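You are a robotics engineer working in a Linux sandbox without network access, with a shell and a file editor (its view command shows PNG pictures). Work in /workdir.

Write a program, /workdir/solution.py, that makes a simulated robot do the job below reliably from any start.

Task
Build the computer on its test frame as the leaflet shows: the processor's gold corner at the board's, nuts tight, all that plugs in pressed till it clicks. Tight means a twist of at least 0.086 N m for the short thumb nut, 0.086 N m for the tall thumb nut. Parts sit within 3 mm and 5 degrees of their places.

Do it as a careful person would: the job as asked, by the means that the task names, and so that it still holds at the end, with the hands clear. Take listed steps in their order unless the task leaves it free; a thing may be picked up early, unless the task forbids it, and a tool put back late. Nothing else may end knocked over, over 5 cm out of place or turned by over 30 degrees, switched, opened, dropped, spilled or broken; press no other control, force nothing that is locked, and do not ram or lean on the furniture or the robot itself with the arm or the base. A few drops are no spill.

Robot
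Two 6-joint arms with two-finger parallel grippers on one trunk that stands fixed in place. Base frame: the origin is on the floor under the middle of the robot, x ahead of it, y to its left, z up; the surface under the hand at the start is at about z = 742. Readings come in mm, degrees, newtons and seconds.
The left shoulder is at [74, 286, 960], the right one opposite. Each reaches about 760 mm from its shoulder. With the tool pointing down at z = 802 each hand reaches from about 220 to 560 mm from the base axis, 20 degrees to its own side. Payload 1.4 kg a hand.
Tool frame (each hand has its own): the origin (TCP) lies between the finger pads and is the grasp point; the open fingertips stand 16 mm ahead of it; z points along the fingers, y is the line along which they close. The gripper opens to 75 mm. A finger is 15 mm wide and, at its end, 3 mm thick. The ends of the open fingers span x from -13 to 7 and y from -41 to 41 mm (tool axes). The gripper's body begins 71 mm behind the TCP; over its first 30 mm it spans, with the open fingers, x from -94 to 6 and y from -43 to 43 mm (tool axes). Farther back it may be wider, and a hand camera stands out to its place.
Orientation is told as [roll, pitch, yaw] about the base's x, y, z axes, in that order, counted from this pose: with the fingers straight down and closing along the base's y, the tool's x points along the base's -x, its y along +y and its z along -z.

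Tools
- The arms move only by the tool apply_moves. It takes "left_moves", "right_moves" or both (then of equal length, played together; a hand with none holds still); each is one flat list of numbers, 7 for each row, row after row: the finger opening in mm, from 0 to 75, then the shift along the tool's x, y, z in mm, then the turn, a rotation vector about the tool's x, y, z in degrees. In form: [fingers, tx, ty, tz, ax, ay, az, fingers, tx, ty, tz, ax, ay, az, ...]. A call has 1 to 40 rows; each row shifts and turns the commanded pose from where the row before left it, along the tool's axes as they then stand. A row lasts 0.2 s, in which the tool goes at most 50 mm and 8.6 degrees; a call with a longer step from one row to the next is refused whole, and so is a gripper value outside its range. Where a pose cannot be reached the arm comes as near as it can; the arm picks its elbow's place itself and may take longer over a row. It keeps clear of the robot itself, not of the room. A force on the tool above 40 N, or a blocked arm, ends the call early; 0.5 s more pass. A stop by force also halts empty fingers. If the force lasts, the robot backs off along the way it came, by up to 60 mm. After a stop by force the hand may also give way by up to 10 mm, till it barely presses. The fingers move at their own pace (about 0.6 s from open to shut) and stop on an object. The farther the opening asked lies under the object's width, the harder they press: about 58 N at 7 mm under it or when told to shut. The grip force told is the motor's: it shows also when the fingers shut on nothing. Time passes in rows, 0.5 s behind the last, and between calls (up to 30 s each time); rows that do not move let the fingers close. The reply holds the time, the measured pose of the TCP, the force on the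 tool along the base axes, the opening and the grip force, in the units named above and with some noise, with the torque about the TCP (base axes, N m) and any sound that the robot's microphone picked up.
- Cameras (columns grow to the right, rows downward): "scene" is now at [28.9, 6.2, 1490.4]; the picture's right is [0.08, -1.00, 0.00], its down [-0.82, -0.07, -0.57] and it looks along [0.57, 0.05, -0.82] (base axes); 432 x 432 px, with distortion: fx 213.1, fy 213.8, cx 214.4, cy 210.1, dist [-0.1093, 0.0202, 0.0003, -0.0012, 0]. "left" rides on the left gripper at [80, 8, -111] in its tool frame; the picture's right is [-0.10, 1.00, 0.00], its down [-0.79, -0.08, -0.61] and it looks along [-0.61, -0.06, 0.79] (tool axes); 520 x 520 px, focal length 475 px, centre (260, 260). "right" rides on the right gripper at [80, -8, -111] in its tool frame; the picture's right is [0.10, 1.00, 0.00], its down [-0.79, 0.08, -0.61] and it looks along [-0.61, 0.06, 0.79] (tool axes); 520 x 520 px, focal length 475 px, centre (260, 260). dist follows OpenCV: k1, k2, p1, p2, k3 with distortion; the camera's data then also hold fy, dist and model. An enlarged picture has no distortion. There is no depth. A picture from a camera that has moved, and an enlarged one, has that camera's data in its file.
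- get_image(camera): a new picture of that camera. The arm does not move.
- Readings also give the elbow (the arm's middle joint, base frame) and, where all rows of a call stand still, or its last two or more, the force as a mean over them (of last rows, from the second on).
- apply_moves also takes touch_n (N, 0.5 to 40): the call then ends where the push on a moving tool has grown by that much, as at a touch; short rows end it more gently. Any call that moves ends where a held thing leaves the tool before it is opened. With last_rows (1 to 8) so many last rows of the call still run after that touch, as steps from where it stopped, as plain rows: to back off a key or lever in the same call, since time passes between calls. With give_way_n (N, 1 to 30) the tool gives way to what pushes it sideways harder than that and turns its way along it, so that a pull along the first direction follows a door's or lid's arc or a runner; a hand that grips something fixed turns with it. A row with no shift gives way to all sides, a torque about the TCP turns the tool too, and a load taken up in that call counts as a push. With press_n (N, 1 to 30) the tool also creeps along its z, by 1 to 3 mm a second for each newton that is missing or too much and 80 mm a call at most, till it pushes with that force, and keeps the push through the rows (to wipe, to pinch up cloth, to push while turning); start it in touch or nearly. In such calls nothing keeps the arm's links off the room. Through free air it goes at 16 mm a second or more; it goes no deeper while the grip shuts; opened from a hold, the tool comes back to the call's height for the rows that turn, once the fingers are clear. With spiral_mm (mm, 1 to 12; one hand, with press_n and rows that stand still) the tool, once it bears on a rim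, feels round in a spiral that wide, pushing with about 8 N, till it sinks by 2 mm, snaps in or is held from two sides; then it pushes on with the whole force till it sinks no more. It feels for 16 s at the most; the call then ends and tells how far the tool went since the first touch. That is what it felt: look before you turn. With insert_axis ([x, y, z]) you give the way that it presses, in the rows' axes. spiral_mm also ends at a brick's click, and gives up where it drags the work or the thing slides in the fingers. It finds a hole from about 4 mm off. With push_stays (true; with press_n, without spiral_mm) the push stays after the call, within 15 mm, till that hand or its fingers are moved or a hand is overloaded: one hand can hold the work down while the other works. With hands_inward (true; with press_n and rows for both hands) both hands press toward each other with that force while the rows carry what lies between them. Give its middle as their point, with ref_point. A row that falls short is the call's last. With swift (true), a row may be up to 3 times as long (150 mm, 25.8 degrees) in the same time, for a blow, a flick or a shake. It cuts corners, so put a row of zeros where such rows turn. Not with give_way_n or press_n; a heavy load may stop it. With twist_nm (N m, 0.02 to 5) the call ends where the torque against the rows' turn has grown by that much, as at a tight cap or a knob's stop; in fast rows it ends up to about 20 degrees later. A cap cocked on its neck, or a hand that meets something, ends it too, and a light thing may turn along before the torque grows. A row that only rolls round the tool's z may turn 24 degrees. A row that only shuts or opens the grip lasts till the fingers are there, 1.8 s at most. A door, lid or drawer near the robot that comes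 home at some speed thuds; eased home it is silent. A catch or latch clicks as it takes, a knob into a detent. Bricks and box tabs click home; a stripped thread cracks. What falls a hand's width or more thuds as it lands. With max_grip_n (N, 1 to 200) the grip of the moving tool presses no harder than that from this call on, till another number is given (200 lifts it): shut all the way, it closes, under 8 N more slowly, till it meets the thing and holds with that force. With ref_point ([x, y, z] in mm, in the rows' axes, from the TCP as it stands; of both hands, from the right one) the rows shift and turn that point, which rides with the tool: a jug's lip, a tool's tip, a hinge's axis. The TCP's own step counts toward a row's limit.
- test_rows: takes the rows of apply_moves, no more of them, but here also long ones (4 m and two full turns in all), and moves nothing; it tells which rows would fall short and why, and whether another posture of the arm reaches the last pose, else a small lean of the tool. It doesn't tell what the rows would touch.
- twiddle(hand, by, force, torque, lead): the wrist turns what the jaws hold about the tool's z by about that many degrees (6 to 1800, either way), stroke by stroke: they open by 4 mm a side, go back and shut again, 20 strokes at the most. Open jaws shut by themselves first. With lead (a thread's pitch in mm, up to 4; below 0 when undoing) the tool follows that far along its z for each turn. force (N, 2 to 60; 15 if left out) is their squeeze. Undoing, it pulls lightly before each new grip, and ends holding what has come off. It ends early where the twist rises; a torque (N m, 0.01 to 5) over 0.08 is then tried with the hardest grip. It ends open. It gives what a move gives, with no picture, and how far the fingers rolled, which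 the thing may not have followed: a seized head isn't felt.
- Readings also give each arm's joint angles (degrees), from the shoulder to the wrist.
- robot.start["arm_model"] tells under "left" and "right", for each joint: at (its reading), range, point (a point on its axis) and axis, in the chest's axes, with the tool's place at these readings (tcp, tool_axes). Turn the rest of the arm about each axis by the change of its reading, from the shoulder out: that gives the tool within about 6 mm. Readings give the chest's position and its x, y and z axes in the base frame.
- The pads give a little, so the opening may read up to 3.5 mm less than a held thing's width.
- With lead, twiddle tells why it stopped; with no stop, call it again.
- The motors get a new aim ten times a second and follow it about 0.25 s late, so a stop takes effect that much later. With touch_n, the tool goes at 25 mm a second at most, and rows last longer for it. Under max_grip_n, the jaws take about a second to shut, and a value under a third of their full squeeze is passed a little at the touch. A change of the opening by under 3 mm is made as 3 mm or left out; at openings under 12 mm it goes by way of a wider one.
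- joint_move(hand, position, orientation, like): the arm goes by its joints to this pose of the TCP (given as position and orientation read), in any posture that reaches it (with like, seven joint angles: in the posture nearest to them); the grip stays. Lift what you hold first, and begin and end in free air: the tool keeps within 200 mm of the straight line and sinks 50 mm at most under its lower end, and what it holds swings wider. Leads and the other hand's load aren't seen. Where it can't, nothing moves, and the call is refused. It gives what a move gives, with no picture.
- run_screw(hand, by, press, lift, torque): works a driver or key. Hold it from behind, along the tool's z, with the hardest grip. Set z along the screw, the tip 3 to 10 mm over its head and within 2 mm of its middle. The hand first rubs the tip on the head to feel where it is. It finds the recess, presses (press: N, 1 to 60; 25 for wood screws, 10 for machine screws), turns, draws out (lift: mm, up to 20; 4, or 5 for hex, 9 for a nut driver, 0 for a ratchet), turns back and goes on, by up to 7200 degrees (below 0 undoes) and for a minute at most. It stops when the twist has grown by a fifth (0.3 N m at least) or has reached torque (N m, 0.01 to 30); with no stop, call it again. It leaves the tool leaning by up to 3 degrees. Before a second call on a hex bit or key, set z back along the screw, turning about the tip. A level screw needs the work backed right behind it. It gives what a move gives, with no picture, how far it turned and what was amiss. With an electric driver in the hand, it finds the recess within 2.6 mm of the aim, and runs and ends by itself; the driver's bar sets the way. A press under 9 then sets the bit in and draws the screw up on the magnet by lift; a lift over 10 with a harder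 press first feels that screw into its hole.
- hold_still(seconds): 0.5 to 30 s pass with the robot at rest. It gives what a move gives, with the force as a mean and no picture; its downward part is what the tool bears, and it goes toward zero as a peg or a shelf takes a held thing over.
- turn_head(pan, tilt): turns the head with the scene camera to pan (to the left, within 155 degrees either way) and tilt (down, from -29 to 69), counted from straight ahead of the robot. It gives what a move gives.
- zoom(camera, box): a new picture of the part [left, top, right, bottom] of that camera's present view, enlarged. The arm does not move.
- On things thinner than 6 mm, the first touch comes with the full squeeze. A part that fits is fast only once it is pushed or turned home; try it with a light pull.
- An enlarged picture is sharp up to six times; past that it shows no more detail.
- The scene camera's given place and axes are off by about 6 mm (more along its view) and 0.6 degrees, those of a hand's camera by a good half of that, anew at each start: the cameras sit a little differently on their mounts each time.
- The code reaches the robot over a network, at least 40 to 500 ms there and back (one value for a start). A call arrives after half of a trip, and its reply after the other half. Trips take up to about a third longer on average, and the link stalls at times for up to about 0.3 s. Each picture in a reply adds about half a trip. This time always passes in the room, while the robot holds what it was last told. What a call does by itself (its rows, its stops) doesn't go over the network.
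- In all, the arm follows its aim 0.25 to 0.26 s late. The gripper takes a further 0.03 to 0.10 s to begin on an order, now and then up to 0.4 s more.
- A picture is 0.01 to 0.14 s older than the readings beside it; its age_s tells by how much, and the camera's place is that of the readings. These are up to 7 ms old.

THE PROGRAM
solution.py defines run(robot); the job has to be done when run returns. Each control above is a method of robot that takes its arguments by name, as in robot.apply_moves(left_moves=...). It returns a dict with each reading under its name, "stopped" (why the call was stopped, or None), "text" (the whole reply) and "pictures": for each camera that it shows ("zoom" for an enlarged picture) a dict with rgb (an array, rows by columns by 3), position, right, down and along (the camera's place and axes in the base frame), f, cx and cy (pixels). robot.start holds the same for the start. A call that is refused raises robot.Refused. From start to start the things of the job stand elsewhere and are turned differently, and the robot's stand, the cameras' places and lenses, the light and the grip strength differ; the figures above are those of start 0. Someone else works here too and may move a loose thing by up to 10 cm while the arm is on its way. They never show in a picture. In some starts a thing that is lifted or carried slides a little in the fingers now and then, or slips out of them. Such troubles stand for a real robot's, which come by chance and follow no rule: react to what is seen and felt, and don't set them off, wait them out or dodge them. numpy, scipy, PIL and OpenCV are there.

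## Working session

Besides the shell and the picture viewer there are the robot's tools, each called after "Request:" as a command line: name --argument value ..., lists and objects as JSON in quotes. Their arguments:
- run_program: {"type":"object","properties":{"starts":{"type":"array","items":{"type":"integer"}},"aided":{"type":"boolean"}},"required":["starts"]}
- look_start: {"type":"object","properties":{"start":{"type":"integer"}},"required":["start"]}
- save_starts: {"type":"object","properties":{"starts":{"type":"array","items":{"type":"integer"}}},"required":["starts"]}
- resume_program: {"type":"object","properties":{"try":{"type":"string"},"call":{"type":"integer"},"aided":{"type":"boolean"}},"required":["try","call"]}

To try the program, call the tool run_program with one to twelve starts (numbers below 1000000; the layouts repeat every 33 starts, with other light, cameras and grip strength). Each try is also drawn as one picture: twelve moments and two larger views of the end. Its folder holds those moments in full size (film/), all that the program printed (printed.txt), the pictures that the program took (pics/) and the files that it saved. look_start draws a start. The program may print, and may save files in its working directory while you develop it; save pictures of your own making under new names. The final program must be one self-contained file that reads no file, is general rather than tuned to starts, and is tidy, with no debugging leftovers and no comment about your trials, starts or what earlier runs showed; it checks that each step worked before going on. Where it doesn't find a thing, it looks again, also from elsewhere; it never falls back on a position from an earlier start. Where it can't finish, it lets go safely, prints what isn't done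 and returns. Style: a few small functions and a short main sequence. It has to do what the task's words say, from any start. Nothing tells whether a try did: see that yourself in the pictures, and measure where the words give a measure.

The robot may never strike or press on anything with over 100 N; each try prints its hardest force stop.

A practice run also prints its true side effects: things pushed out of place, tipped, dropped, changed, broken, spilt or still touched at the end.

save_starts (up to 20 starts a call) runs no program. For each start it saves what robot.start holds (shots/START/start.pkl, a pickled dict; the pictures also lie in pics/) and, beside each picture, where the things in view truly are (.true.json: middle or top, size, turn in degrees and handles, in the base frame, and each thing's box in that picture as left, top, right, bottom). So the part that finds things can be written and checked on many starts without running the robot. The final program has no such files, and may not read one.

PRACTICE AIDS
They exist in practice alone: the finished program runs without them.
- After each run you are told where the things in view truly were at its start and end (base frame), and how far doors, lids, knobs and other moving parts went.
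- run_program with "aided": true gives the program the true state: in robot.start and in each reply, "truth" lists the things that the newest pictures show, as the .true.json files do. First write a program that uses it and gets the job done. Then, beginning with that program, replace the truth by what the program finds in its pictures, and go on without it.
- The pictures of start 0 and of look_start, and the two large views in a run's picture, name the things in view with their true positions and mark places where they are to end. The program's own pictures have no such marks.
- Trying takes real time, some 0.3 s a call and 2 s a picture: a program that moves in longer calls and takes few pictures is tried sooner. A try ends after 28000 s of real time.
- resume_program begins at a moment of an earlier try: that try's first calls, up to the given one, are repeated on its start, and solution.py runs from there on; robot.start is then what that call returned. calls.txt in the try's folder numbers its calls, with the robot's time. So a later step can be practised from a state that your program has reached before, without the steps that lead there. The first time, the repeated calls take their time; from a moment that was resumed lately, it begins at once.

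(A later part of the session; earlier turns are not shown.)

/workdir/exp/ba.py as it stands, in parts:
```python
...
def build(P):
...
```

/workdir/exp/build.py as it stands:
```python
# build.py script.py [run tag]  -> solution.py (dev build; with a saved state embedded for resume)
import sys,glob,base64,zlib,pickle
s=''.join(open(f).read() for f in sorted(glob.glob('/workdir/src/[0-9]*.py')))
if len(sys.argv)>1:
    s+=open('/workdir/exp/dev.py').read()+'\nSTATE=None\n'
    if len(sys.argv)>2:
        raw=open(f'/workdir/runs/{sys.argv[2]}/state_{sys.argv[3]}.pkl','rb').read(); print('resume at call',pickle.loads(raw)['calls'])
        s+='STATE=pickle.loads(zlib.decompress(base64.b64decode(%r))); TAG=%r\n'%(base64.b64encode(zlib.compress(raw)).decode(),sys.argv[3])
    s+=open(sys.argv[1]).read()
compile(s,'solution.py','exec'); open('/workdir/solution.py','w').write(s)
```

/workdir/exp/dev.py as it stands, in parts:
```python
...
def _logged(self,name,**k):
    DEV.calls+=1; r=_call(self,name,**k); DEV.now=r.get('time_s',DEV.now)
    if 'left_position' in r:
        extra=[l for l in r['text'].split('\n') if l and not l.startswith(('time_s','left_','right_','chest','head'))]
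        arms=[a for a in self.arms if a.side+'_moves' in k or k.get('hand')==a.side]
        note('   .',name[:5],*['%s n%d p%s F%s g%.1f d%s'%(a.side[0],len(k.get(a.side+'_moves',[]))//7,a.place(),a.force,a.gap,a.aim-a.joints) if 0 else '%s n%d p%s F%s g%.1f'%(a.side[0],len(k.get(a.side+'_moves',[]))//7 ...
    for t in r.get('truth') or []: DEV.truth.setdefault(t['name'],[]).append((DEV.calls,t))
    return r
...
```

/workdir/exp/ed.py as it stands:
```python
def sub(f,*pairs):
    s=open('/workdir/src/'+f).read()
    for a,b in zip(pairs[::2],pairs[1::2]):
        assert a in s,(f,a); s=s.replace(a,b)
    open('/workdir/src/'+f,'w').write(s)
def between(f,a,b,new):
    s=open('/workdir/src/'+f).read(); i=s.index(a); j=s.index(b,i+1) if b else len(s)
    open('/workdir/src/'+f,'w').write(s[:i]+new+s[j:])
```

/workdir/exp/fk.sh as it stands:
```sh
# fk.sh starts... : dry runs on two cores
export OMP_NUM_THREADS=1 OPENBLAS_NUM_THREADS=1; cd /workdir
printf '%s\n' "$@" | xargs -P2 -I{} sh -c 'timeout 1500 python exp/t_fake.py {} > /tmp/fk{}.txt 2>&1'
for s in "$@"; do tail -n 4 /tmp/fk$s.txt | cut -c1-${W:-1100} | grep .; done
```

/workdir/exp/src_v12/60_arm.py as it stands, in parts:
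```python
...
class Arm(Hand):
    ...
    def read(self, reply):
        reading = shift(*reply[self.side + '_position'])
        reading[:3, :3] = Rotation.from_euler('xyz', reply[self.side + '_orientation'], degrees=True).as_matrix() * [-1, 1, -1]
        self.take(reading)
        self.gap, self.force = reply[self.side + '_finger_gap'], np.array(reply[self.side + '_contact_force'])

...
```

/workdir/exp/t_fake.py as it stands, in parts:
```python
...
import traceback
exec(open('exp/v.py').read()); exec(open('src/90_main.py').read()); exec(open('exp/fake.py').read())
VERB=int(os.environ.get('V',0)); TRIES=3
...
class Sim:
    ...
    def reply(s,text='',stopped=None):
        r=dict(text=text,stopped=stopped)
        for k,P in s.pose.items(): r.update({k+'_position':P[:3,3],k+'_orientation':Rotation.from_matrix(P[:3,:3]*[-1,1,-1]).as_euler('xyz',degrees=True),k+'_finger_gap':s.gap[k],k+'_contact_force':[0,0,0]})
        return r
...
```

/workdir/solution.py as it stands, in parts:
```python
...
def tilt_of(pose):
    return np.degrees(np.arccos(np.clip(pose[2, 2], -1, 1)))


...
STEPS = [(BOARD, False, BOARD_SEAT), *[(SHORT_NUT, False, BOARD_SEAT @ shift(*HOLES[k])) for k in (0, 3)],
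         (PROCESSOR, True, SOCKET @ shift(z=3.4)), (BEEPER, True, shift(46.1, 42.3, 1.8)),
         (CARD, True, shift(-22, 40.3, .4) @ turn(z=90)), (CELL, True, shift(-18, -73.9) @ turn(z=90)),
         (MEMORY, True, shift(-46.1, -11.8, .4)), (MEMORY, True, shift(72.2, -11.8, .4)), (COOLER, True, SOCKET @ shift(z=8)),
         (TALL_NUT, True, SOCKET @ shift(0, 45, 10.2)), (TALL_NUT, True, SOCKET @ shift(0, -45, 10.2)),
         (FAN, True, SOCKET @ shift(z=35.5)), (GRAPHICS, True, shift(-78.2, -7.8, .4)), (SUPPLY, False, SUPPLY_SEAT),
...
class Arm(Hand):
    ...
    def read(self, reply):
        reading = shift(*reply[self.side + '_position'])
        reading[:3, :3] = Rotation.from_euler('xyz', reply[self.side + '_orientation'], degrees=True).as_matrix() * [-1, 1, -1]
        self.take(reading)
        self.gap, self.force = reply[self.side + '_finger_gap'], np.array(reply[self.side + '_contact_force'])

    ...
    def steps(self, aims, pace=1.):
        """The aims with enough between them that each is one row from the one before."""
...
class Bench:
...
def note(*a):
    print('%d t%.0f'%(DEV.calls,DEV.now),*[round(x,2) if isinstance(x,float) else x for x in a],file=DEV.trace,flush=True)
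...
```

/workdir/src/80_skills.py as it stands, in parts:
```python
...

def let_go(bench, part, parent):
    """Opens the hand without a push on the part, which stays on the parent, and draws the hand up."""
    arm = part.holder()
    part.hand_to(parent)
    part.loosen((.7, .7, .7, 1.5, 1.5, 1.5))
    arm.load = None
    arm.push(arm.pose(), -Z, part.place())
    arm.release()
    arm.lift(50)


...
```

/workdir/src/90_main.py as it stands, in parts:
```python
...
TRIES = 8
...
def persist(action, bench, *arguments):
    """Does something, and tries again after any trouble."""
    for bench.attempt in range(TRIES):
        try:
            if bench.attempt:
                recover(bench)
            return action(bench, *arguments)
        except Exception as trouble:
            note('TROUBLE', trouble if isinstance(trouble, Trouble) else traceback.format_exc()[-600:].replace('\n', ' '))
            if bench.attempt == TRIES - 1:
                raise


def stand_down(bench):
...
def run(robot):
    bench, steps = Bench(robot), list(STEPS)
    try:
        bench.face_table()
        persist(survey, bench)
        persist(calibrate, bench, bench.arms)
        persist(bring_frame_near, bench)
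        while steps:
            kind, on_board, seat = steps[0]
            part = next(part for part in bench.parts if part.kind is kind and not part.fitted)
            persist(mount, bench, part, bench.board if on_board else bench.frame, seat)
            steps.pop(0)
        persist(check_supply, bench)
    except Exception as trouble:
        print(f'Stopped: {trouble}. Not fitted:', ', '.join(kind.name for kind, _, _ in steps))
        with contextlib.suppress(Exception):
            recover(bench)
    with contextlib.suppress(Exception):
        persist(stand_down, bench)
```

```bash
cd /workdir; python - <<'E'
exec(open('exp/ed.py').read())
sub('90_main.py',"""            if bench.attempt == TRIES - 1:
                raise
""","""            if bench.attempt == TRIES - 1:
                raise
            print(f'Trying again: {trouble}.')
""","""    bench, steps = Bench(robot), list(STEPS)
""","""    bench = Bench(robot)
""","""        while steps:
            kind, on_board, seat = steps[0]
""","""        for kind, on_board, seat in STEPS:
""","""            steps.pop(0)
""","","""', '.join(kind.name for kind, _, _ in steps))""","""', '.join(part.name for part in bench.parts if not part.fitted))""")
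s=open('exp/build.py').read()
s=s.replace("compile(s,","""else:
    s=''.join(l for l in s.splitlines(True) if not l.lstrip().startswith(('note(','self.merits =')))
    import re; s=re.sub(r'def tilt_of.*?\\n\\n\\n','',s,1,flags=re.S)
compile(s,""")
open('exp/build.py','w').write(s)
E
python exp/build.py; wc solution.py; grep -n "note\|tilt_of\|traceback\|print\|open(" solution.py; python -m pyflakes solution.py 2>&1 | head; python - <<'E'
import re,collections,ast
s=open('/workdir/solution.py').read()
c=collections.Counter(re.findall(r'[A-Za-z_]\w*',s))
names=set()
for n in ast.walk(ast.parse(s)):
    if isinstance(n,(ast.FunctionDef,ast.ClassDef)): names.add(n.name)
    if isinstance(n,ast.Name) and isinstance(n.ctx,ast.Store): names.add(n.id)
    if isinstance(n,ast.Attribute) and isinstance(n.ctx,ast.Store): names.add(n.attr)
print([n for n in names if c[n]==1])
for f in ast.walk(ast.parse(s)):
    if isinstance(f,ast.FunctionDef):
        st={n.id for n in ast.walk(f) if isinstance(n,ast.Name) and isinstance(n.ctx,ast.Store)}|{a.arg for a in f.args.args}
        ld={n.id for n in ast.walk(f) if isinstance(n,ast.Name) and isinstance(n.ctx,ast.Load)}
        if st-ld-{'_','self'}: print(f.name,st-ld)
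ats={n.attr for n in ast.walk(ast.parse(s)) if isinstance(n,ast.Attribute) and isinstance(n.ctx,ast.Store)}-{n.attr for n in ast.walk(ast.parse(s)) if isinstance(n,ast.Attribute) and isinstance(n.ctx,ast.Load)}
print(ats)
import builtins
ld={n.id for n in ast.walk(ast.parse(s)) if isinstance(n,ast.Name) and isinstance(n.ctx,ast.Load)}
args={a.arg for a in ast.walk(ast.parse(s)) if isinstance(a,ast.arg)}
print(ld-names-args-set(dir(builtins)))
E
W=900 bash exp/fk.sh 2 7
```

```text
  2360  17032 131239 solution.py
2332:            print(f'Trying again: {trouble}.')
2356:        print(f'Stopped: {trouble}. Not fitted:', ', '.join(part.name for part in bench.parts if not part.fitted))
python3.13: No module named pyflakes
[]
let_go {'bench'}
{'force'}
{'contextlib', 'np', 'functools', 'ConvexHull', 'trouble', 'cv2', 're', 'itertools', 'collections', 'Rotation'}
2 H[-56.   0.]|0 l0=2|1 l4=13 l40r100=8 T3 (24s)|2 l55=5 T3|3 aside(boot stick) l25=11 l0=2 (20s)|4 r6l95=9|5 l0=1|6 l15=2|7 r5=1|8 r5=2|9 r10=4|10 l28=4 T2|11 l5=1 T3|12 aside(power supp) r20=7 r5=2 (20s)|13 r0l90=14 r10l90=6 (23s)|14 r35=2|15 r15=1|16 r30=3|17 l0=12 r45l90=9|18 r5=1|19 r25=2 sim 1912 cpu 179
7 H[-182.    6.]|0 l15=5|1 l3=8 l35=5 T3 (19s)|2 l1=8 l35=4 T2 (20s)|3 l0=2|4 l9r95=8|5 l5=1|6 l0=1|7 r20=2|8 r5=1|9 r10=1|10 l25=6 T3|11 l26=3 T3|12 r10=1|13 r30=2|14 r5=1|15 r30=2|16 r30=6|17 l5=1|18 r45=6|19 r30=2 sim 1537 cpu 136/workdir/exp/build.py:12: DeprecationWarning: 'count' is passed as positional argument
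  import re; s=re.sub(r'def tilt_of.*?\n\n\n','',s,1,flags=re.S)
```

```bash
cd /workdir; python - <<'E'
exec(open('exp/ed.py').read())
sub('60_arm.py',"self.gap, self.force = reply[self.side + '_finger_gap'], np.array(reply[self.side + '_contact_force'])","self.gap = reply[self.side + '_finger_gap']")
for f in ('src/80_skills.py','src/85_fit.py'):
    s=open(f).read().replace('let_go(bench, ','let_go('); open(f,'w').write(s)
s=open('exp/dev.py').read().replace("    if 'left_position' in r:\n","    if 'left_position' in r:\n        for a in self.arms: a.force=np.array(r[a.side+'_contact_force'])\n",1); open('exp/dev.py','w').write(s)
open('exp/v.py','a').write('\nArm.force=0\n')
s=open('exp/build.py').read().replace("s,1,flags","s,count=1,flags"); open('exp/build.py','w').write(s)
E
grep -n "let_go" src/*.py exp/t_fake.py; cp -r src exp/src_v13; python exp/build.py exp/r3.py 038_start68 13; echo 'LAST=14' >> solution.py
```

```text
src/80_skills.py:204:def let_go(part, parent):
src/80_skills.py:224:    let_go(part, None)
src/85_fit.py:78:                let_go(part, parent)
src/85_fit.py:95:        let_go(part, parent)
resume at call 1056
```

```bash
cd /workdir; python exp/build.py; cp solution.py exp/final_v13.py; python -c "import solution; print(len(solution.STEPS))"; tail -n 45 solution.py; W=500 bash exp/fk.sh 5
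```

```text
20
    for arm in bench.arms:
        if arm.load and (arm.load.stray or afresh):
            arm.load.stray = False
            put_aside(bench, arm.load)


def persist(action, bench, *arguments):
    """Does something, and tries again after any trouble."""
    for bench.attempt in range(TRIES):
        try:
            if bench.attempt:
                recover(bench)
            return action(bench, *arguments)
        except Exception as trouble:
            if bench.attempt == TRIES - 1:
                raise
            print(f'Trying again: {trouble}.')


def stand_down(bench):
    """Sets down what a hand still holds and takes both hands away."""
    for arm in bench.arms:
        if arm.load:
            put_aside(bench, arm.load)
    for arm in bench.arms:
        arm.park()


def run(robot):
    bench = Bench(robot)
    try:
        bench.face_table()
        persist(survey, bench)
        persist(calibrate, bench, bench.arms)
        persist(bring_frame_near, bench)
        for kind, on_board, seat in STEPS:
            part = next(part for part in bench.parts if part.kind is kind and not part.fitted)
            persist(mount, bench, part, bench.board if on_board else bench.frame, seat)
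        persist(check_supply, bench)
    except Exception as trouble:
        print(f'Stopped: {trouble}. Not fitted:', ', '.join(part.name for part in bench.parts if not part.fitted))
            recover(bench)
        persist(stand_down, bench)
5 aside(beeper) H[-176.   12.]|0 l10=3|1 l10r109=9 T3|2 r40l90=8 T2|3 l0=3|4 r0l125=9|5 l5=1|6 l0=1|7 r5=1|8 r5=1|9 r0=1|10 l5r95=5 T3|11 l30=6 T2|12 r0=1|13 r10=1|14 r10=1|15 r30=2|16 r30=4|17 l10=7 w99|18 r35=3|19 r35=2 sim 1609 cpu 127
```

Request:
run_program --starts '[20,21,22,23,24,25,26,27,28,29,30,31]'

```text
start 20: the program ran to its end; ended at 2871 s after 1543 calls; force stops 0; side effects: none; picture: runs/039_start20/film.png
truly, at the start (base frame, mm): test frame middle [522.0, 19.0, 758.0], turned 166.0 degrees; main board middle [606.0, 283.0, 779.0], turned -92.0 degrees; processor middle [374.0, 239.0, 758.0], turned -2.0 degrees; finned cooler middle [392.0, -238.0, 765.0], turned 0.0 degrees; power supply middle [545.0, -354.0, 788.0], turned -90.0 degrees; short thumb nut middle [425.0, 416.0, 750.0], turned -57.0 degrees; tall thumb nut middle [486.0, 409.0, 748.0], turned -131.0 degrees; memory module middle [530.0, -192.0, 766.0], turned -90.0 degrees; solid state drive middle [675.0, -192.0, 798.0], turned -90.0 degrees; aerial middle [690.0, -297.0, 802.0], turned -90.0 degrees; short thumb nut middle [312.0, 336.0, 750.0], turned -154.0 degrees; tall thumb nut middle [482.0, 349.0, 755.0], turned -16.0 degrees; memory module middle [530.0, -234.0, 766.0], turned -90.0 degrees; solid state drive middle [675.0, -237.0, 798.0], turned -90.0 degrees; aerial middle [690.0, -352.0, 802.0], turned -90.0 degrees; graphics card middle [530.0, -282.0, 782.0], turned -90.0 degrees
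truly, at the end (base frame, mm): test frame middle [488.0, 34.0, 758.0], turned 165.0 degrees; main board middle [526.0, 19.0, 779.0], turned 165.0 degrees; finned cooler middle [517.0, 34.0, 789.0], turned -15.0 degrees; power supply middle [364.0, 62.0, 790.0], turned -15.0 degrees; short thumb nut middle [502.0, 105.0, 774.0], turned -41.0 degrees; tall thumb nut middle [529.0, 77.0, 795.0], turned -141.0 degrees; memory module middle [573.0, 19.0, 783.0], turned -15.0 degrees; solid state drive middle [402.0, 9.0, 800.0], turned -15.0 degrees; aerial middle [601.0, -101.0, 816.0], turned -15.0 degrees; tall thumb nut middle [505.0, -9.0, 795.0], turned 62.0 degrees; memory module middle [459.0, 50.0, 783.0], turned -15.0 degrees; solid state drive middle [424.0, 90.0, 800.0], turned -15.0 degrees; aerial middle [324.0, -25.0, 816.0], turned 0.0 degrees; graphics card middle [609.0, 4.0, 799.0], turned 164.0 degrees; cooler fan middle [517.0, 34.0, 807.0], turned -105.0 degrees; boot stick middle [417.0, 154.0, 775.0], turned 163.0 degrees
Trying again: the tall thumb nut has slipped out of the hand.
Trying again: a pose was out of reach.
Trying again: a pose was out of reach.

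start 21: the program ran to its end; ended at 3396 s after 1541 calls; force stops 0; side effects: wpc stick on the floor; picture: runs/039_start21/film.png
truly, at the start (base frame, mm): test frame middle [508.0, -92.0, 758.0], turned -91.0 degrees; main board middle [566.0, 184.0, 779.0], turned -91.0 degrees; processor middle [335.0, 134.0, 758.0], turned -1.0 degrees; finned cooler middle [302.0, -206.0, 759.0], turned 109.0 degrees; power supply middle [430.0, -448.0, 788.0], turned 91.0 degrees; short thumb nut middle [385.0, 308.0, 750.0], turned 93.0 degrees; tall thumb nut middle [430.0, 215.0, 755.0], turned -86.0 degrees; memory module middle [475.0, -292.0, 766.0], turned -90.0 degrees; solid state drive middle [620.0, -293.0, 798.0], turned -90.0 degrees; aerial middle [635.0, -398.0, 802.0], turned -90.0 degrees; short thumb nut middle [320.0, 182.0, 756.0], turned -71.0 degrees; tall thumb nut middle [428.0, 167.0, 755.0], turned -147.0 degrees; memory module middle [475.0, -334.0, 766.0], turned -90.0 degrees; solid state drive middle [620.0, -338.0, 798.0], turned -90.0 degrees; aerial middle [635.0, -453.0, 802.0], turned -90.0 degrees; graphics card middle [475.0, -381.0, 782.0], turned -90.0 degrees
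truly, at the end (base frame, mm): test frame middle [379.0, -73.0, 758.0], turned -90.0 degrees; main board middle [384.0, -33.0, 779.0], turned -89.0 degrees; finned cooler middle [371.0, -45.0, 789.0], turned 90.0 degrees; power supply middle [384.0, -200.0, 790.0], turned 90.0 degrees; tall thumb nut middle [417.0, -44.0, 795.0], turned 49.0 degrees; memory module middle [371.0, 13.0, 783.0], turned -89.0 degrees; solid state drive middle [427.0, -149.0, 800.0], turned -89.0 degrees; aerial middle [635.0, -397.0, 802.0], turned -90.0 degrees; tall thumb nut middle [327.0, -45.0, 795.0], turned 111.0 degrees; memory module middle [372.0, -105.0, 783.0], turned -89.0 degrees; solid state drive middle [343.0, -149.0, 800.0], turned -90.0 degrees; aerial middle [635.0, -452.0, 802.0], turned -90.0 degrees; graphics card middle [375.0, 52.0, 799.0], turned -89.0 degrees; cooler fan middle [371.0, -45.0, 807.0], turned 1.0 degrees; wireless card middle [424.0, -10.0, 779.0], turned -90.0 degrees; card holder middle [485.0, -377.0, 757.0], turned -90.0 degrees
Trying again: the processor did not go into its seat.
Trying again: the beeper did not go into its seat.
Trying again: the beeper did not go into its seat.
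Trying again: a pose was out of reach.
Trying again: the boot stick is not seen in the hand.
Trying again: the boot stick is not seen in the hand.
Trying again: the boot stick is not seen in the hand.
Trying again: the boot stick is not seen in the hand.
Trying again: the boot stick is not seen in the hand.
Trying again: the boot stick is not seen in the hand.
Stopped: the boot stick is not seen in the hand. Not fitted: boot stick, aerial, aerial
Trying again: the boot stick is not in sight.
Trying again: there is no place for the boot stick.
Trying again: there is no place for the boot stick.
Trying again: there is no place for the boot stick.
Trying again: there is no place for the boot stick.
Trying again: there is no place for the boot stick.
Trying again: there is no place for the boot stick.

start 22: the program ran to its end; ended at 2713 s after 1185 calls; force stops 0; side effects: none; picture: runs/039_start22/film.png
truly, at the start (base frame, mm): test frame middle [573.0, 169.0, 758.0], turned -95.0 degrees; main board middle [610.0, 452.0, 779.0], turned -90.0 degrees; processor middle [380.0, 397.0, 758.0], turned 0.0 degrees; finned cooler middle [378.0, 145.0, 759.0], turned -14.0 degrees; power supply middle [540.0, -204.0, 788.0], turned -90.0 degrees; tall thumb nut middle [472.0, 568.0, 748.0], turned -68.0 degrees; memory module middle [525.0, -42.0, 766.0], turned -90.0 degrees; solid state drive middle [670.0, -43.0, 798.0], turned -90.0 degrees; aerial middle [685.0, -148.0, 802.0], turned -90.0 degrees; tall thumb nut middle [485.0, 433.0, 755.0], turned 89.0 degrees; memory module middle [525.0, -84.0, 766.0], turned -90.0 degrees; solid state drive middle [670.0, -88.0, 798.0], turned -90.0 degrees; aerial middle [685.0, -203.0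, 802.0], turned -90.0 degrees; graphics card middle [525.0, -131.0, 782.0], turned -90.0 degrees; cooler fan middle [390.0, -198.0, 755.0], turned -90.0 degrees; boot stick middle [488.0, 397.0, 773.0], turned -90.0 degrees
truly, at the end (base frame, mm): test frame middle [440.0, 182.0, 758.0], turned -94.0 degrees; main board middle [447.0, 222.0, 779.0], turned -94.0 degrees; finned cooler middle [434.0, 211.0, 789.0], turned -94.0 degrees; power supply middle [436.0, 55.0, 790.0], turned -94.0 degrees; short thumb nut middle [368.0, 182.0, 774.0], turned -152.0 degrees; tall thumb nut middle [390.0, 214.0, 795.0], turned 151.0 degrees; memory module middle [439.0, 269.0, 783.0], turned -94.0 degrees; solid state drive middle [482.0, 102.0, 800.0], turned -94.0 degrees; aerial middle [550.0, 319.0, 816.0], turned 117.0 degrees; tall thumb nut middle [479.0, 208.0, 795.0], turned 24.0 degrees; memory module middle [430.0, 151.0, 783.0], turned -94.0 degrees; solid state drive middle [398.0, 108.0, 800.0], turned -94.0 degrees; aerial middle [530.0, 33.0, 816.0], turned -14.0 degrees; graphics card middle [445.0, 307.0, 799.0], turned -94.0 degrees; cooler fan middle [434.0, 211.0, 807.0], turned -95.0 degrees; beeper middle [486.0, 173.0, 774.0], turned -163.0 degrees

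start 23: the program ran to its end; ended at 2231 s after 1168 calls; force stops 0; side effects: none; picture: runs/039_start23/film.png
truly, at the start (base frame, mm): test frame middle [454.0, -41.0, 758.0], turned -92.0 degrees; main board middle [516.0, 248.0, 779.0], turned -90.0 degrees; processor middle [286.0, 195.0, 758.0], turned 0.0 degrees; finned cooler middle [271.0, -210.0, 765.0], turned -161.0 degrees; power supply middle [453.0, -400.0, 788.0], turned -90.0 degrees; short thumb nut middle [287.0, 368.0, 750.0], turned -53.0 degrees; tall thumb nut middle [386.0, 377.0, 748.0], turned 53.0 degrees; memory module middle [438.0, -239.0, 766.0], turned -90.0 degrees; solid state drive middle [583.0, -239.0, 798.0], turned -90.0 degrees; aerial middle [598.0, -344.0, 802.0], turned -90.0 degrees; tall thumb nut middle [394.0, 231.0, 755.0], turned -92.0 degrees; memory module middle [438.0, -281.0, 766.0], turned -90.0 degrees; solid state drive middle [583.0, -284.0, 798.0], turned -90.0 degrees; aerial middle [598.0, -399.0, 802.0], turned -90.0 degrees; graphics card middle [438.0, -328.0, 782.0], turned -90.0 degrees; cooler fan middle [303.0, -394.0, 755.0], turned -90.0 degrees
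truly, at the end (base frame, mm): test frame middle [414.0, -18.0, 758.0], turned -91.0 degrees; main board middle [419.0, 23.0, 779.0], turned -91.0 degrees; finned cooler middle [407.0, 11.0, 789.0], turned -91.0 degrees; power supply middle [417.0, -144.0, 790.0], turned -91.0 degrees; memory module middle [407.0, 69.0, 783.0], turned -91.0 degrees; solid state drive middle [460.0, -94.0, 800.0], turned -91.0 degrees; aerial middle [516.0, 126.0, 816.0], turned -33.0 degrees; tall thumb nut middle [452.0, 11.0, 795.0], turned 8.0 degrees; memory module middle [406.0, -49.0, 783.0], turned -91.0 degrees; solid state drive middle [376.0, -93.0, 800.0], turned -91.0 degrees; aerial middle [512.0, -161.0, 816.0], turned -17.0 degrees; graphics card middle [412.0, 108.0, 799.0], turned -91.0 degrees; cooler fan middle [407.0, 11.0, 807.0], turned -2.0 degrees; boot stick middle [316.0, -117.0, 775.0], turned 90.0 degrees; orange box middle [420.0, 498.0, 758.0], turned -90.0 degrees; card holder middle [448.0, -324.0, 757.0], turned -90.0 degrees

start 24: the program ran to its end; ended at 2147 s after 1105 calls; force stops 0; side effects: none; picture: runs/039_start24/film.png
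truly, at the start (base frame, mm): test frame middle [495.0, -41.0, 758.0], turned -91.0 degrees; main board middle [521.0, 256.0, 779.0], turned -86.0 degrees; processor middle [295.0, 185.0, 758.0], turned 4.0 degrees; finned cooler middle [251.0, -248.0, 765.0], turned 43.0 degrees; power supply middle [440.0, -404.0, 788.0], turned -90.0 degrees; short thumb nut middle [304.0, 338.0, 756.0], turned 89.0 degrees; tall thumb nut middle [408.0, 328.0, 755.0], turned -41.0 degrees; memory module middle [425.0, -242.0, 766.0], turned -90.0 degrees; solid state drive middle [570.0, -243.0, 798.0], turned -90.0 degrees; aerial middle [585.0, -348.0, 802.0], turned -90.0 degrees; tall thumb nut middle [399.0, 242.0, 755.0], turned -166.0 degrees; memory module middle [425.0, -284.0, 766.0], turned -90.0 degrees; solid state drive middle [570.0, -288.0, 798.0], turned -90.0 degrees; aerial middle [585.0, -403.0, 802.0], turned -90.0 degrees; graphics card middle [425.0, -331.0, 782.0], turned -90.0 degrees; cooler fan middle [290.0, -398.0, 755.0], turned -90.0 degrees
truly, at the end (base frame, mm): test frame middle [369.0, -44.0, 758.0], turned -90.0 degrees; main board middle [373.0, -3.0, 779.0], turned -90.0 degrees; finned cooler middle [360.0, -15.0, 789.0], turned 90.0 degrees; power supply middle [373.0, -170.0, 790.0], turned -90.0 degrees; tall thumb nut middle [406.0, -15.0, 795.0], turned 55.0 degrees; memory module middle [361.0, 43.0, 783.0], turned -90.0 degrees; solid state drive middle [416.0, -120.0, 800.0], turned -90.0 degrees; aerial middle [469.0, 101.0, 816.0], turned -14.0 degrees; memory module middle [361.0, -75.0, 783.0], turned -90.0 degrees; solid state drive middle [332.0, -120.0, 800.0], turned -90.0 degrees; aerial middle [469.0, -186.0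, 816.0], turned 0.0 degrees; graphics card middle [365.0, 82.0, 799.0], turned -90.0 degrees; cooler fan middle [360.0, -15.0, 807.0], turned 0.0 degrees; wireless card middle [413.0, 19.0, 779.0], turned -88.0 degrees; beeper middle [415.0, -49.0, 774.0], turned -15.0 degrees; boot stick middle [272.0, -144.0, 775.0], turned -90.0 degrees
Trying again: the finned cooler has slipped out of the hand.

start 25: the program ran to its end; ended at 3479 s after 1550 calls; force stops 0; side effects: none; picture: runs/039_start25/film.png
truly, at the start (base frame, mm): test frame middle [547.0, -76.0, 758.0], turned -91.0 degrees; main board middle [610.0, 202.0, 779.0], turned -90.0 degrees; processor middle [380.0, 147.0, 758.0], turned 0.0 degrees; finned cooler middle [353.0, -228.0, 763.0], turned 49.0 degrees; power supply middle [538.0, -438.0, 788.0], turned -91.0 degrees; short thumb nut middle [380.0, 277.0, 758.0], turned -90.0 degrees; tall thumb nut middle [472.0, 299.0, 754.0], turned 115.0 degrees; memory module middle [527.0, -277.0, 766.0], turned -91.0 degrees; solid state drive middle [672.0, -280.0, 798.0], turned -91.0 degrees; aerial middle [684.0, -385.0, 802.0], turned -91.0 degrees; short thumb nut middle [317.0, 231.0, 750.0], turned 131.0 degrees; tall thumb nut middle [470.0, 178.0, 754.0], turned -114.0 degrees; memory module middle [526.0, -319.0, 766.0], turned -91.0 degrees; solid state drive middle [671.0, -325.0, 798.0], turned -91.0 degrees; graphics card middle [525.0, -366.0, 782.0], turned -91.0 degrees; cooler fan middle [383.0, -357.0, 755.0], turned 135.0 degrees
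truly, at the end (base frame, mm): test frame middle [425.0, -73.0, 758.0], turned -91.0 degrees; main board middle [430.0, -33.0, 779.0], turned -91.0 degrees; finned cooler middle [417.0, -44.0, 789.0], turned 90.0 degrees; power supply middle [428.0, -200.0, 790.0], turned -91.0 degrees; tall thumb nut middle [372.0, -44.0, 795.0], turned -87.0 degrees; memory module middle [418.0, 14.0, 783.0], turned -91.0 degrees; solid state drive middle [471.0, -150.0, 800.0], turned -91.0 degrees; aerial middle [527.0, 71.0, 816.0], turned 17.0 degrees; tall thumb nut middle [462.0, -45.0, 795.0], turned 41.0 degrees; memory module middle [417.0, -104.0, 783.0], turned -91.0 degrees; solid state drive middle [387.0, -149.0, 800.0], turned -90.0 degrees; aerial middle [523.0, -216.0, 816.0], turned -12.0 degrees; graphics card middle [423.0, 52.0, 799.0], turned -91.0 degrees; cooler fan middle [417.0, -44.0, 807.0], turned 89.0 degrees; wireless card middle [470.0, -11.0, 779.0], turned -89.0 degrees; beeper middle [471.0, -79.0, 774.0], turned -167.0 degrees
Trying again: the fingers missed the short thumb nut.
Trying again: the boot stick did not go into its seat.
Trying again: the boot stick did not go into its seat.
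Trying again: the boot stick did not go into its seat.
Trying again: a pose was out of reach.

start 26: the program ran to its end; ended at 317 s after 159 calls; force stops 0; side effects: none; picture: runs/039_start26/film.png
truly, at the start (base frame, mm): test frame middle [547.0, 150.0, 758.0], turned -89.0 degrees; main board middle [610.0, 452.0, 779.0], turned -90.0 degrees; processor middle [380.0, 397.0, 758.0], turned 0.0 degrees; finned cooler middle [370.0, 221.0, 759.0], turned 162.0 degrees; power supply middle [540.0, -204.0, 788.0], turned -90.0 degrees; short thumb nut middle [383.0, 548.0, 755.0], turned -8.0 degrees; tall thumb nut middle [470.0, 578.0, 748.0], turned -82.0 degrees; memory module middle [525.0, -42.0, 766.0], turned -90.0 degrees; solid state drive middle [670.0, -43.0, 798.0], turned -90.0 degrees; aerial middle [685.0, -148.0, 802.0], turned -90.0 degrees; short thumb nut middle [330.0, 495.0, 750.0], turned -158.0 degrees; tall thumb nut middle [485.0, 477.0, 769.0], turned -90.0 degrees; memory module middle [525.0, -84.0, 766.0], turned -90.0 degrees; solid state drive middle [670.0, -88.0, 798.0], turned -90.0 degrees; graphics card middle [525.0, -131.0, 782.0], turned -90.0 degrees; cooler fan middle [390.0, -198.0, 755.0], turned -90.0 degrees
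truly, at the end (base frame, mm): test frame middle [425.0, 183.0, 758.0], turned -89.0 degrees; main board middle [610.0, 452.0, 779.0], turned -90.0 degrees; processor middle [380.0, 397.0, 758.0], turned 0.0 degrees; finned cooler middle [377.0, -86.0, 765.0], turned 45.0 degrees; power supply middle [540.0, -204.0, 788.0], turned -90.0 degrees; tall thumb nut middle [470.0, 578.0, 748.0], turned -82.0 degrees; memory module middle [525.0, -42.0, 766.0], turned -90.0 degrees; solid state drive middle [670.0, -43.0, 798.0], turned -90.0 degrees; aerial middle [685.0, -148.0, 802.0], turned -90.0 degrees; short thumb nut middle [330.0, 495.0, 750.0], turned -158.0 degrees; memory module middle [525.0, -84.0, 766.0], turned -90.0 degrees; solid state drive middle [670.0, -88.0, 798.0], turned -90.0 degrees; aerial middle [685.0, -203.0, 802.0], turned -90.0 degrees; graphics card middle [525.0, -131.0, 782.0], turned -90.0 degrees; cooler fan middle [390.0, -198.0, 755.0], turned -90.0 degrees; beeper middle [467.0, 427.0, 754.0], turned -155.0 degrees
Trying again: the finned cooler has slipped out of the hand.
Trying again: the left hand is caught.
Trying again: the left hand is caught.
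Trying again: the left hand is caught.
Trying again: the left hand is caught.
Trying again: the left hand is caught.
Trying again: the left hand is caught.
Stopped: the left hand is caught. Not fitted: main board, processor, boot stick, wireless card, coin cell, memory module, memory module, graphics card, solid state drive, solid state drive, aerial, aerial, power supply, cooler fan, finned cooler, tall thumb nut, tall thumb nut, short thumb nut, short thumb nut, beeper

start 27: the program ran to its end; ended at 1449 s after 630 calls; force stops 0; side effects: wpc cell is still touched; picture: runs/039_start27/film.png
truly, at the start (base frame, mm): test frame middle [488.0, -45.0, 758.0], turned -6.0 degrees; main board middle [560.0, 252.0, 779.0], turned -90.0 degrees; processor middle [330.0, 197.0, 758.0], turned 0.0 degrees; finned cooler middle [352.0, -275.0, 765.0], turned -2.0 degrees; power supply middle [500.0, -397.0, 788.0], turned -92.0 degrees; short thumb nut middle [263.0, 322.0, 750.0], turned -14.0 degrees; tall thumb nut middle [343.0, 359.0, 752.0], turned 117.0 degrees; memory module middle [492.0, -235.0, 766.0], turned -92.0 degrees; solid state drive middle [637.0, -242.0, 798.0], turned -92.0 degrees; aerial middle [647.0, -347.0, 802.0], turned -92.0 degrees; short thumb nut middle [295.0, 269.0, 752.0], turned -177.0 degrees; tall thumb nut middle [349.0, 241.0, 754.0], turned -133.0 degrees; memory module middle [490.0, -277.0, 766.0], turned -92.0 degrees; solid state drive middle [635.0, -287.0, 798.0], turned -92.0 degrees; aerial middle [645.0, -402.0, 802.0], turned -92.0 degrees; graphics card middle [488.0, -325.0, 782.0], turned -92.0 degrees
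truly, at the end (base frame, mm): test frame middle [420.0, -90.0, 758.0], turned 0.0 degrees; main board middle [379.0, -85.0, 779.0], turned 0.0 degrees; processor middle [391.0, -96.0, 769.0], turned 0.0 degrees; finned cooler middle [352.0, -275.0, 765.0], turned -2.0 degrees; power supply middle [500.0, -397.0, 788.0], turned -92.0 degrees; short thumb nut middle [425.0, -162.0, 774.0], turned 29.0 degrees; tall thumb nut middle [343.0, 359.0, 752.0], turned 117.0 degrees; memory module middle [492.0, -235.0, 766.0], turned -92.0 degrees; solid state drive middle [637.0, -242.0, 798.0], turned -92.0 degrees; aerial middle [647.0, -347.0, 802.0], turned -92.0 degrees; tall thumb nut middle [349.0, 241.0, 754.0], turned -133.0 degrees; memory module middle [490.0, -277.0, 766.0], turned -92.0 degrees; solid state drive middle [635.0, -287.0, 798.0], turned -92.0 degrees; aerial middle [645.0, -402.0, 802.0], turned -92.0 degrees; graphics card middle [488.0, -325.0, 782.0], turned -92.0 degrees; cooler fan middle [351.0, -385.0, 755.0], turned -92.0 degrees
Trying again: the short thumb nut has slipped out of the hand.
Trying again: the coin cell has turned in the fingers.
Trying again: there is no place for the coin cell.
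Trying again: there is no place for the coin cell.
Trying again: there is no place for the coin cell.
Trying again: there is no place for the coin cell.
Trying again: there is no place for the coin cell.
Trying again: there is no place for the coin cell.
Stopped: there is no place for the coin cell. Not fitted: boot stick, coin cell, memory module, memory module, graphics card, solid state drive, solid state drive, aerial, aerial, power supply, cooler fan, finned cooler, tall thumb nut, tall thumb nut
Trying again: there is no place for the coin cell.
Trying again: there is no place for the coin cell.
Trying again: there is no place for the coin cell.
Trying again: there is no place for the coin cell.
Trying again: there is no place for the coin cell.
Trying again: there is no place for the coin cell.
Trying again: there is no place for the coin cell.

start 28: the program ran to its end; ended at 2600 s after 1259 calls; force stops 0; side effects: none; picture: runs/039_start28/film.png
truly, at the start (base frame, mm): test frame middle [505.0, 23.0, 758.0], turned -91.0 degrees; main board middle [581.0, 303.0, 779.0], turned -91.0 degrees; processor middle [349.0, 253.0, 758.0], turned -1.0 degrees; finned cooler middle [330.0, -207.0, 765.0], turned 172.0 degrees; power supply middle [490.0, -354.0, 788.0], turned -90.0 degrees; short thumb nut middle [276.0, 411.0, 750.0], turned 32.0 degrees; tall thumb nut middle [433.0, 397.0, 753.0], turned -9.0 degrees; memory module middle [475.0, -192.0, 766.0], turned -90.0 degrees; solid state drive middle [620.0, -193.0, 798.0], turned -90.0 degrees; aerial middle [635.0, -298.0, 802.0], turned -90.0 degrees; short thumb nut middle [346.0, 310.0, 755.0], turned -33.0 degrees; tall thumb nut middle [445.0, 343.0, 754.0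], turned 104.0 degrees; memory module middle [475.0, -234.0, 766.0], turned -90.0 degrees; solid state drive middle [620.0, -238.0, 798.0], turned -90.0 degrees; graphics card middle [475.0, -281.0, 782.0], turned -90.0 degrees; cooler fan middle [363.0, -311.0, 755.0], turned 0.0 degrees
truly, at the end (base frame, mm): test frame middle [381.0, 29.0, 758.0], turned -91.0 degrees; main board middle [386.0, 68.0, 779.0], turned -91.0 degrees; finned cooler middle [373.0, 56.0, 789.0], turned -91.0 degrees; power supply middle [384.0, -97.0, 790.0], turned -91.0 degrees; tall thumb nut middle [328.0, 57.0, 795.0], turned -159.0 degrees; memory module middle [374.0, 114.0, 783.0], turned -91.0 degrees; solid state drive middle [427.0, -48.0, 800.0], turned -91.0 degrees; aerial middle [483.0, 173.0, 816.0], turned -14.0 degrees; short thumb nut middle [309.0, 25.0, 774.0], turned 156.0 degrees; tall thumb nut middle [418.0, 56.0, 795.0], turned -20.0 degrees; memory module middle [373.0, -4.0, 783.0], turned -91.0 degrees; solid state drive middle [343.0, -47.0, 800.0], turned -91.0 degrees; aerial middle [479.0, -114.0, 816.0], turned -16.0 degrees; graphics card middle [379.0, 153.0, 799.0], turned -91.0 degrees; cooler fan middle [373.0, 56.0, 807.0], turned -1.0 degrees; wireless card middle [426.0, 90.0, 779.0], turned 89.0 degrees
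Trying again: the solid state drive has slipped out of the hand.
Trying again: the solid state drive does not come to hand.

start 29: the program ran to its end; ended at 1063 s after 560 calls; force stops 0; side effects: none; picture: runs/039_start29/film.png
truly, at the start (base frame, mm): test frame middle [489.0, -30.0, 758.0], turned -86.0 degrees; main board middle [517.0, 276.0, 779.0], turned -89.0 degrees; processor middle [288.0, 218.0, 758.0], turned 1.0 degrees; finned cooler middle [259.0, -229.0, 765.0], turned -88.0 degrees; power supply middle [440.0, -404.0, 788.0], turned -90.0 degrees; short thumb nut middle [227.0, 369.0, 750.0], turned 90.0 degrees; tall thumb nut middle [379.0, 330.0, 755.0], turned 8.0 degrees; memory module middle [425.0, -242.0, 766.0], turned -90.0 degrees; solid state drive middle [570.0, -243.0, 798.0], turned -90.0 degrees; aerial middle [585.0, -348.0, 802.0], turned -90.0 degrees; short thumb nut middle [330.0, 147.0, 750.0], turned 2.0 degrees; tall thumb nut middle [392.0, 299.0, 769.0], turned -89.0 degrees; memory module middle [425.0, -284.0, 766.0], turned -90.0 degrees; solid state drive middle [570.0, -288.0, 798.0], turned -90.0 degrees; aerial middle [585.0, -403.0, 802.0], turned -90.0 degrees; graphics card middle [425.0, -331.0, 782.0], turned -90.0 degrees
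truly, at the end (base frame, mm): test frame middle [356.0, -33.0, 758.0], turned -85.0 degrees; main board middle [357.0, 8.0, 779.0], turned -85.0 degrees; processor middle [288.0, 218.0, 758.0], turned 1.0 degrees; finned cooler middle [259.0, -229.0, 765.0], turned -88.0 degrees; power supply middle [440.0, -404.0, 788.0], turned -90.0 degrees; short thumb nut middle [426.0, 88.0, 774.0], turned -12.0 degrees; tall thumb nut middle [378.0, 333.0, 754.0], turned 84.0 degrees; memory module middle [425.0, -242.0, 766.0], turned -90.0 degrees; solid state drive middle [570.0, -243.0, 798.0], turned -90.0 degrees; aerial middle [585.0, -348.0, 802.0], turned -90.0 degrees; short thumb nut middle [285.0, -44.0, 774.0], turned 159.0 degrees; tall thumb nut middle [392.0, 299.0, 769.0], turned -89.0 degrees; memory module middle [425.0, -284.0, 766.0], turned -90.0 degrees; solid state drive middle [570.0, -288.0, 798.0], turned -90.0 degrees; aerial middle [585.0, -403.0, 802.0], turned -90.0 degrees; graphics card middle [425.0, -331.0, 782.0], turned -90.0 degrees
Trying again: a pose was out of reach.
Trying again: a pose was out of reach.
Trying again: a pose was out of reach.
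Trying again: stopped in row 4 (right hand): the held thing left the tool; the commanded pose is now the measured one.
Trying again: stopped in row 6 (right hand): the held thing left the tool; the commanded pose is now the measured one.
Trying again: stopped in row 7 (right hand): the held thing left the tool; the commanded pose is now the measured one.
Trying again: stopped in row 7 (right hand): the held thing left the tool; the commanded pose is now the measured one.
Stopped: stopped in row 7 (right hand): the held thing left the tool; the commanded pose is now the measured one. Not fitted: processor, boot stick, wireless card, coin cell, memory module, memory module, graphics card, solid state drive, solid state drive, aerial, aerial, power supply, cooler fan, finned cooler, tall thumb nut, tall thumb nut, beeper

start 30: the program ran to its end; ended at 2947 s after 1275 calls; force stops 0; side effects: none; picture: runs/039_start30/film.png
truly, at the start (base frame, mm): test frame middle [563.0, 29.0, 758.0], turned -91.0 degrees; main board middle [610.0, 302.0, 779.0], turned -90.0 degrees; processor middle [380.0, 247.0, 758.0], turned 0.0 degrees; finned cooler middle [387.0, -238.0, 765.0], turned 0.0 degrees; power supply middle [540.0, -354.0, 788.0], turned -90.0 degrees; short thumb nut middle [446.0, 416.0, 750.0], turned -87.0 degrees; tall thumb nut middle [485.0, 377.0, 769.0], turned -90.0 degrees; memory module middle [525.0, -192.0, 766.0], turned -90.0 degrees; solid state drive middle [670.0, -193.0, 798.0], turned -90.0 degrees; aerial middle [685.0, -298.0, 802.0], turned -90.0 degrees; short thumb nut middle [377.0, 296.0, 756.0], turned 25.0 degrees; tall thumb nut middle [493.0, 341.0, 755.0], turned -89.0 degrees; memory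 module middle [525.0, -234.0, 766.0], turned -90.0 degrees; solid state drive middle [670.0, -238.0, 798.0], turned -90.0 degrees; aerial middle [685.0, -353.0, 802.0], turned -90.0 degrees; graphics card middle [525.0, -281.0, 782.0], turned -90.0 degrees
truly, at the end (base frame, mm): test frame middle [431.0, 42.0, 758.0], turned -90.0 degrees; main board middle [435.0, 83.0, 779.0], turned -90.0 degrees; finned cooler middle [422.0, 71.0, 789.0], turned -89.0 degrees; power supply middle [437.0, -84.0, 790.0], turned -90.0 degrees; tall thumb nut middle [468.0, 71.0, 795.0], turned 1.0 degrees; memory module middle [422.0, 129.0, 783.0], turned -90.0 degrees; solid state drive middle [478.0, -33.0, 800.0], turned -89.0 degrees; aerial middle [529.0, 188.0, 816.0], turned -57.0 degrees; memory module middle [423.0, 11.0, 783.0], turned -89.0 degrees; solid state drive middle [394.0, -34.0, 800.0], turned -90.0 degrees; aerial middle [532.0, -99.0, 816.0], turned -15.0 degrees; graphics card middle [426.0, 168.0, 799.0], turned -89.0 degrees; cooler fan middle [422.0, 71.0, 807.0], turned 91.0 degrees; wireless card middle [474.0, 105.0, 779.0], turned -89.0 degrees; beeper middle [477.0, 38.0, 774.0], turned -18.0 degrees; boot stick middle [334.0, -59.0, 775.0], turned 91.0 degrees
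Trying again: the beeper is not as it was.

start 31: the program ran to its end; ended at 2004 s after 888 calls; force stops 0; side effects: wpc nut1 on the floor; picture: runs/039_start31/film.png
truly, at the start (base frame, mm): test frame middle [575.0, 166.0, 758.0], turned -97.0 degrees; main board middle [610.0, 452.0, 779.0], turned -90.0 degrees; processor middle [380.0, 397.0, 758.0], turned 0.0 degrees; finned cooler middle [386.0, 119.0, 759.0], turned -8.0 degrees; power supply middle [540.0, -204.0, 788.0], turned -90.0 degrees; short thumb nut middle [331.0, 572.0, 750.0], turned -96.0 degrees; tall thumb nut middle [499.0, 529.0, 755.0], turned 114.0 degrees; memory module middle [525.0, -42.0, 766.0], turned -90.0 degrees; solid state drive middle [670.0, -43.0, 798.0], turned -90.0 degrees; aerial middle [685.0, -148.0, 802.0], turned -90.0 degrees; short thumb nut middle [313.0, 453.0, 750.0], turned 41.0 degrees; tall thumb nut middle [403.0, 464.0, 755.0], turned -85.0 degrees; memory module middle [525.0, -84.0, 766.0], turned -90.0 degrees; solid state drive middle [670.0, -88.0, 798.0], turned -90.0 degrees; aerial middle [685.0, -203.0, 802.0], turned -90.0 degrees; graphics card middle [525.0, -131.0, 782.0], turned -90.0 degrees
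truly, at the end (base frame, mm): test frame middle [448.0, 179.0, 758.0], turned -97.0 degrees; main board middle [457.0, 219.0, 779.0], turned -97.0 degrees; processor middle [380.0, 398.0, 758.0], turned 0.0 degrees; finned cooler middle [378.0, -75.0, 765.0], turned 45.0 degrees; power supply middle [540.0, -203.0, 788.0], turned -90.0 degrees; short thumb nut middle [541.0, 283.0, 774.0], turned 85.0 degrees; tall thumb nut middle [502.0, 530.0, 754.0], turned 38.0 degrees; memory module middle [525.0, -42.0, 766.0], turned -90.0 degrees; solid state drive middle [670.0, -42.0, 798.0], turned -90.0 degrees; aerial middle [685.0, -147.0, 802.0], turned -90.0 degrees; tall thumb nut middle [401.0, 464.0, 754.0], turned -161.0 degrees; memory module middle [525.0, -84.0, 766.0], turned -90.0 degrees; solid state drive middle [670.0, -87.0, 798.0], turned -90.0 degrees; aerial middle [685.0, -202.0, 802.0], turned -90.0 degrees; graphics card middle [525.0, -131.0, 782.0], turned -90.0 degrees; cooler fan middle [390.0, -197.0, 755.0], turned -90.0 degrees
Trying again: the left hand is caught.
Trying again: the right hand is caught.
Trying again: the short thumb nut has slipped out of the hand.
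Trying again: the short thumb nut is not in sight.
Trying again: the short thumb nut is not in sight.
Trying again: the short thumb nut is not in sight.
Trying again: the short thumb nut is not in sight.
Trying again: the short thumb nut is not in sight.
Trying again: the short thumb nut is not in sight.
Stopped: the short thumb nut is not in sight. Not fitted: processor, boot stick, wireless card, coin cell, memory module, memory module, graphics card, solid state drive, solid state drive, aerial, aerial, power supply, cooler fan, finned cooler, tall thumb nut, tall thumb nut, short thumb nut, beeper
```

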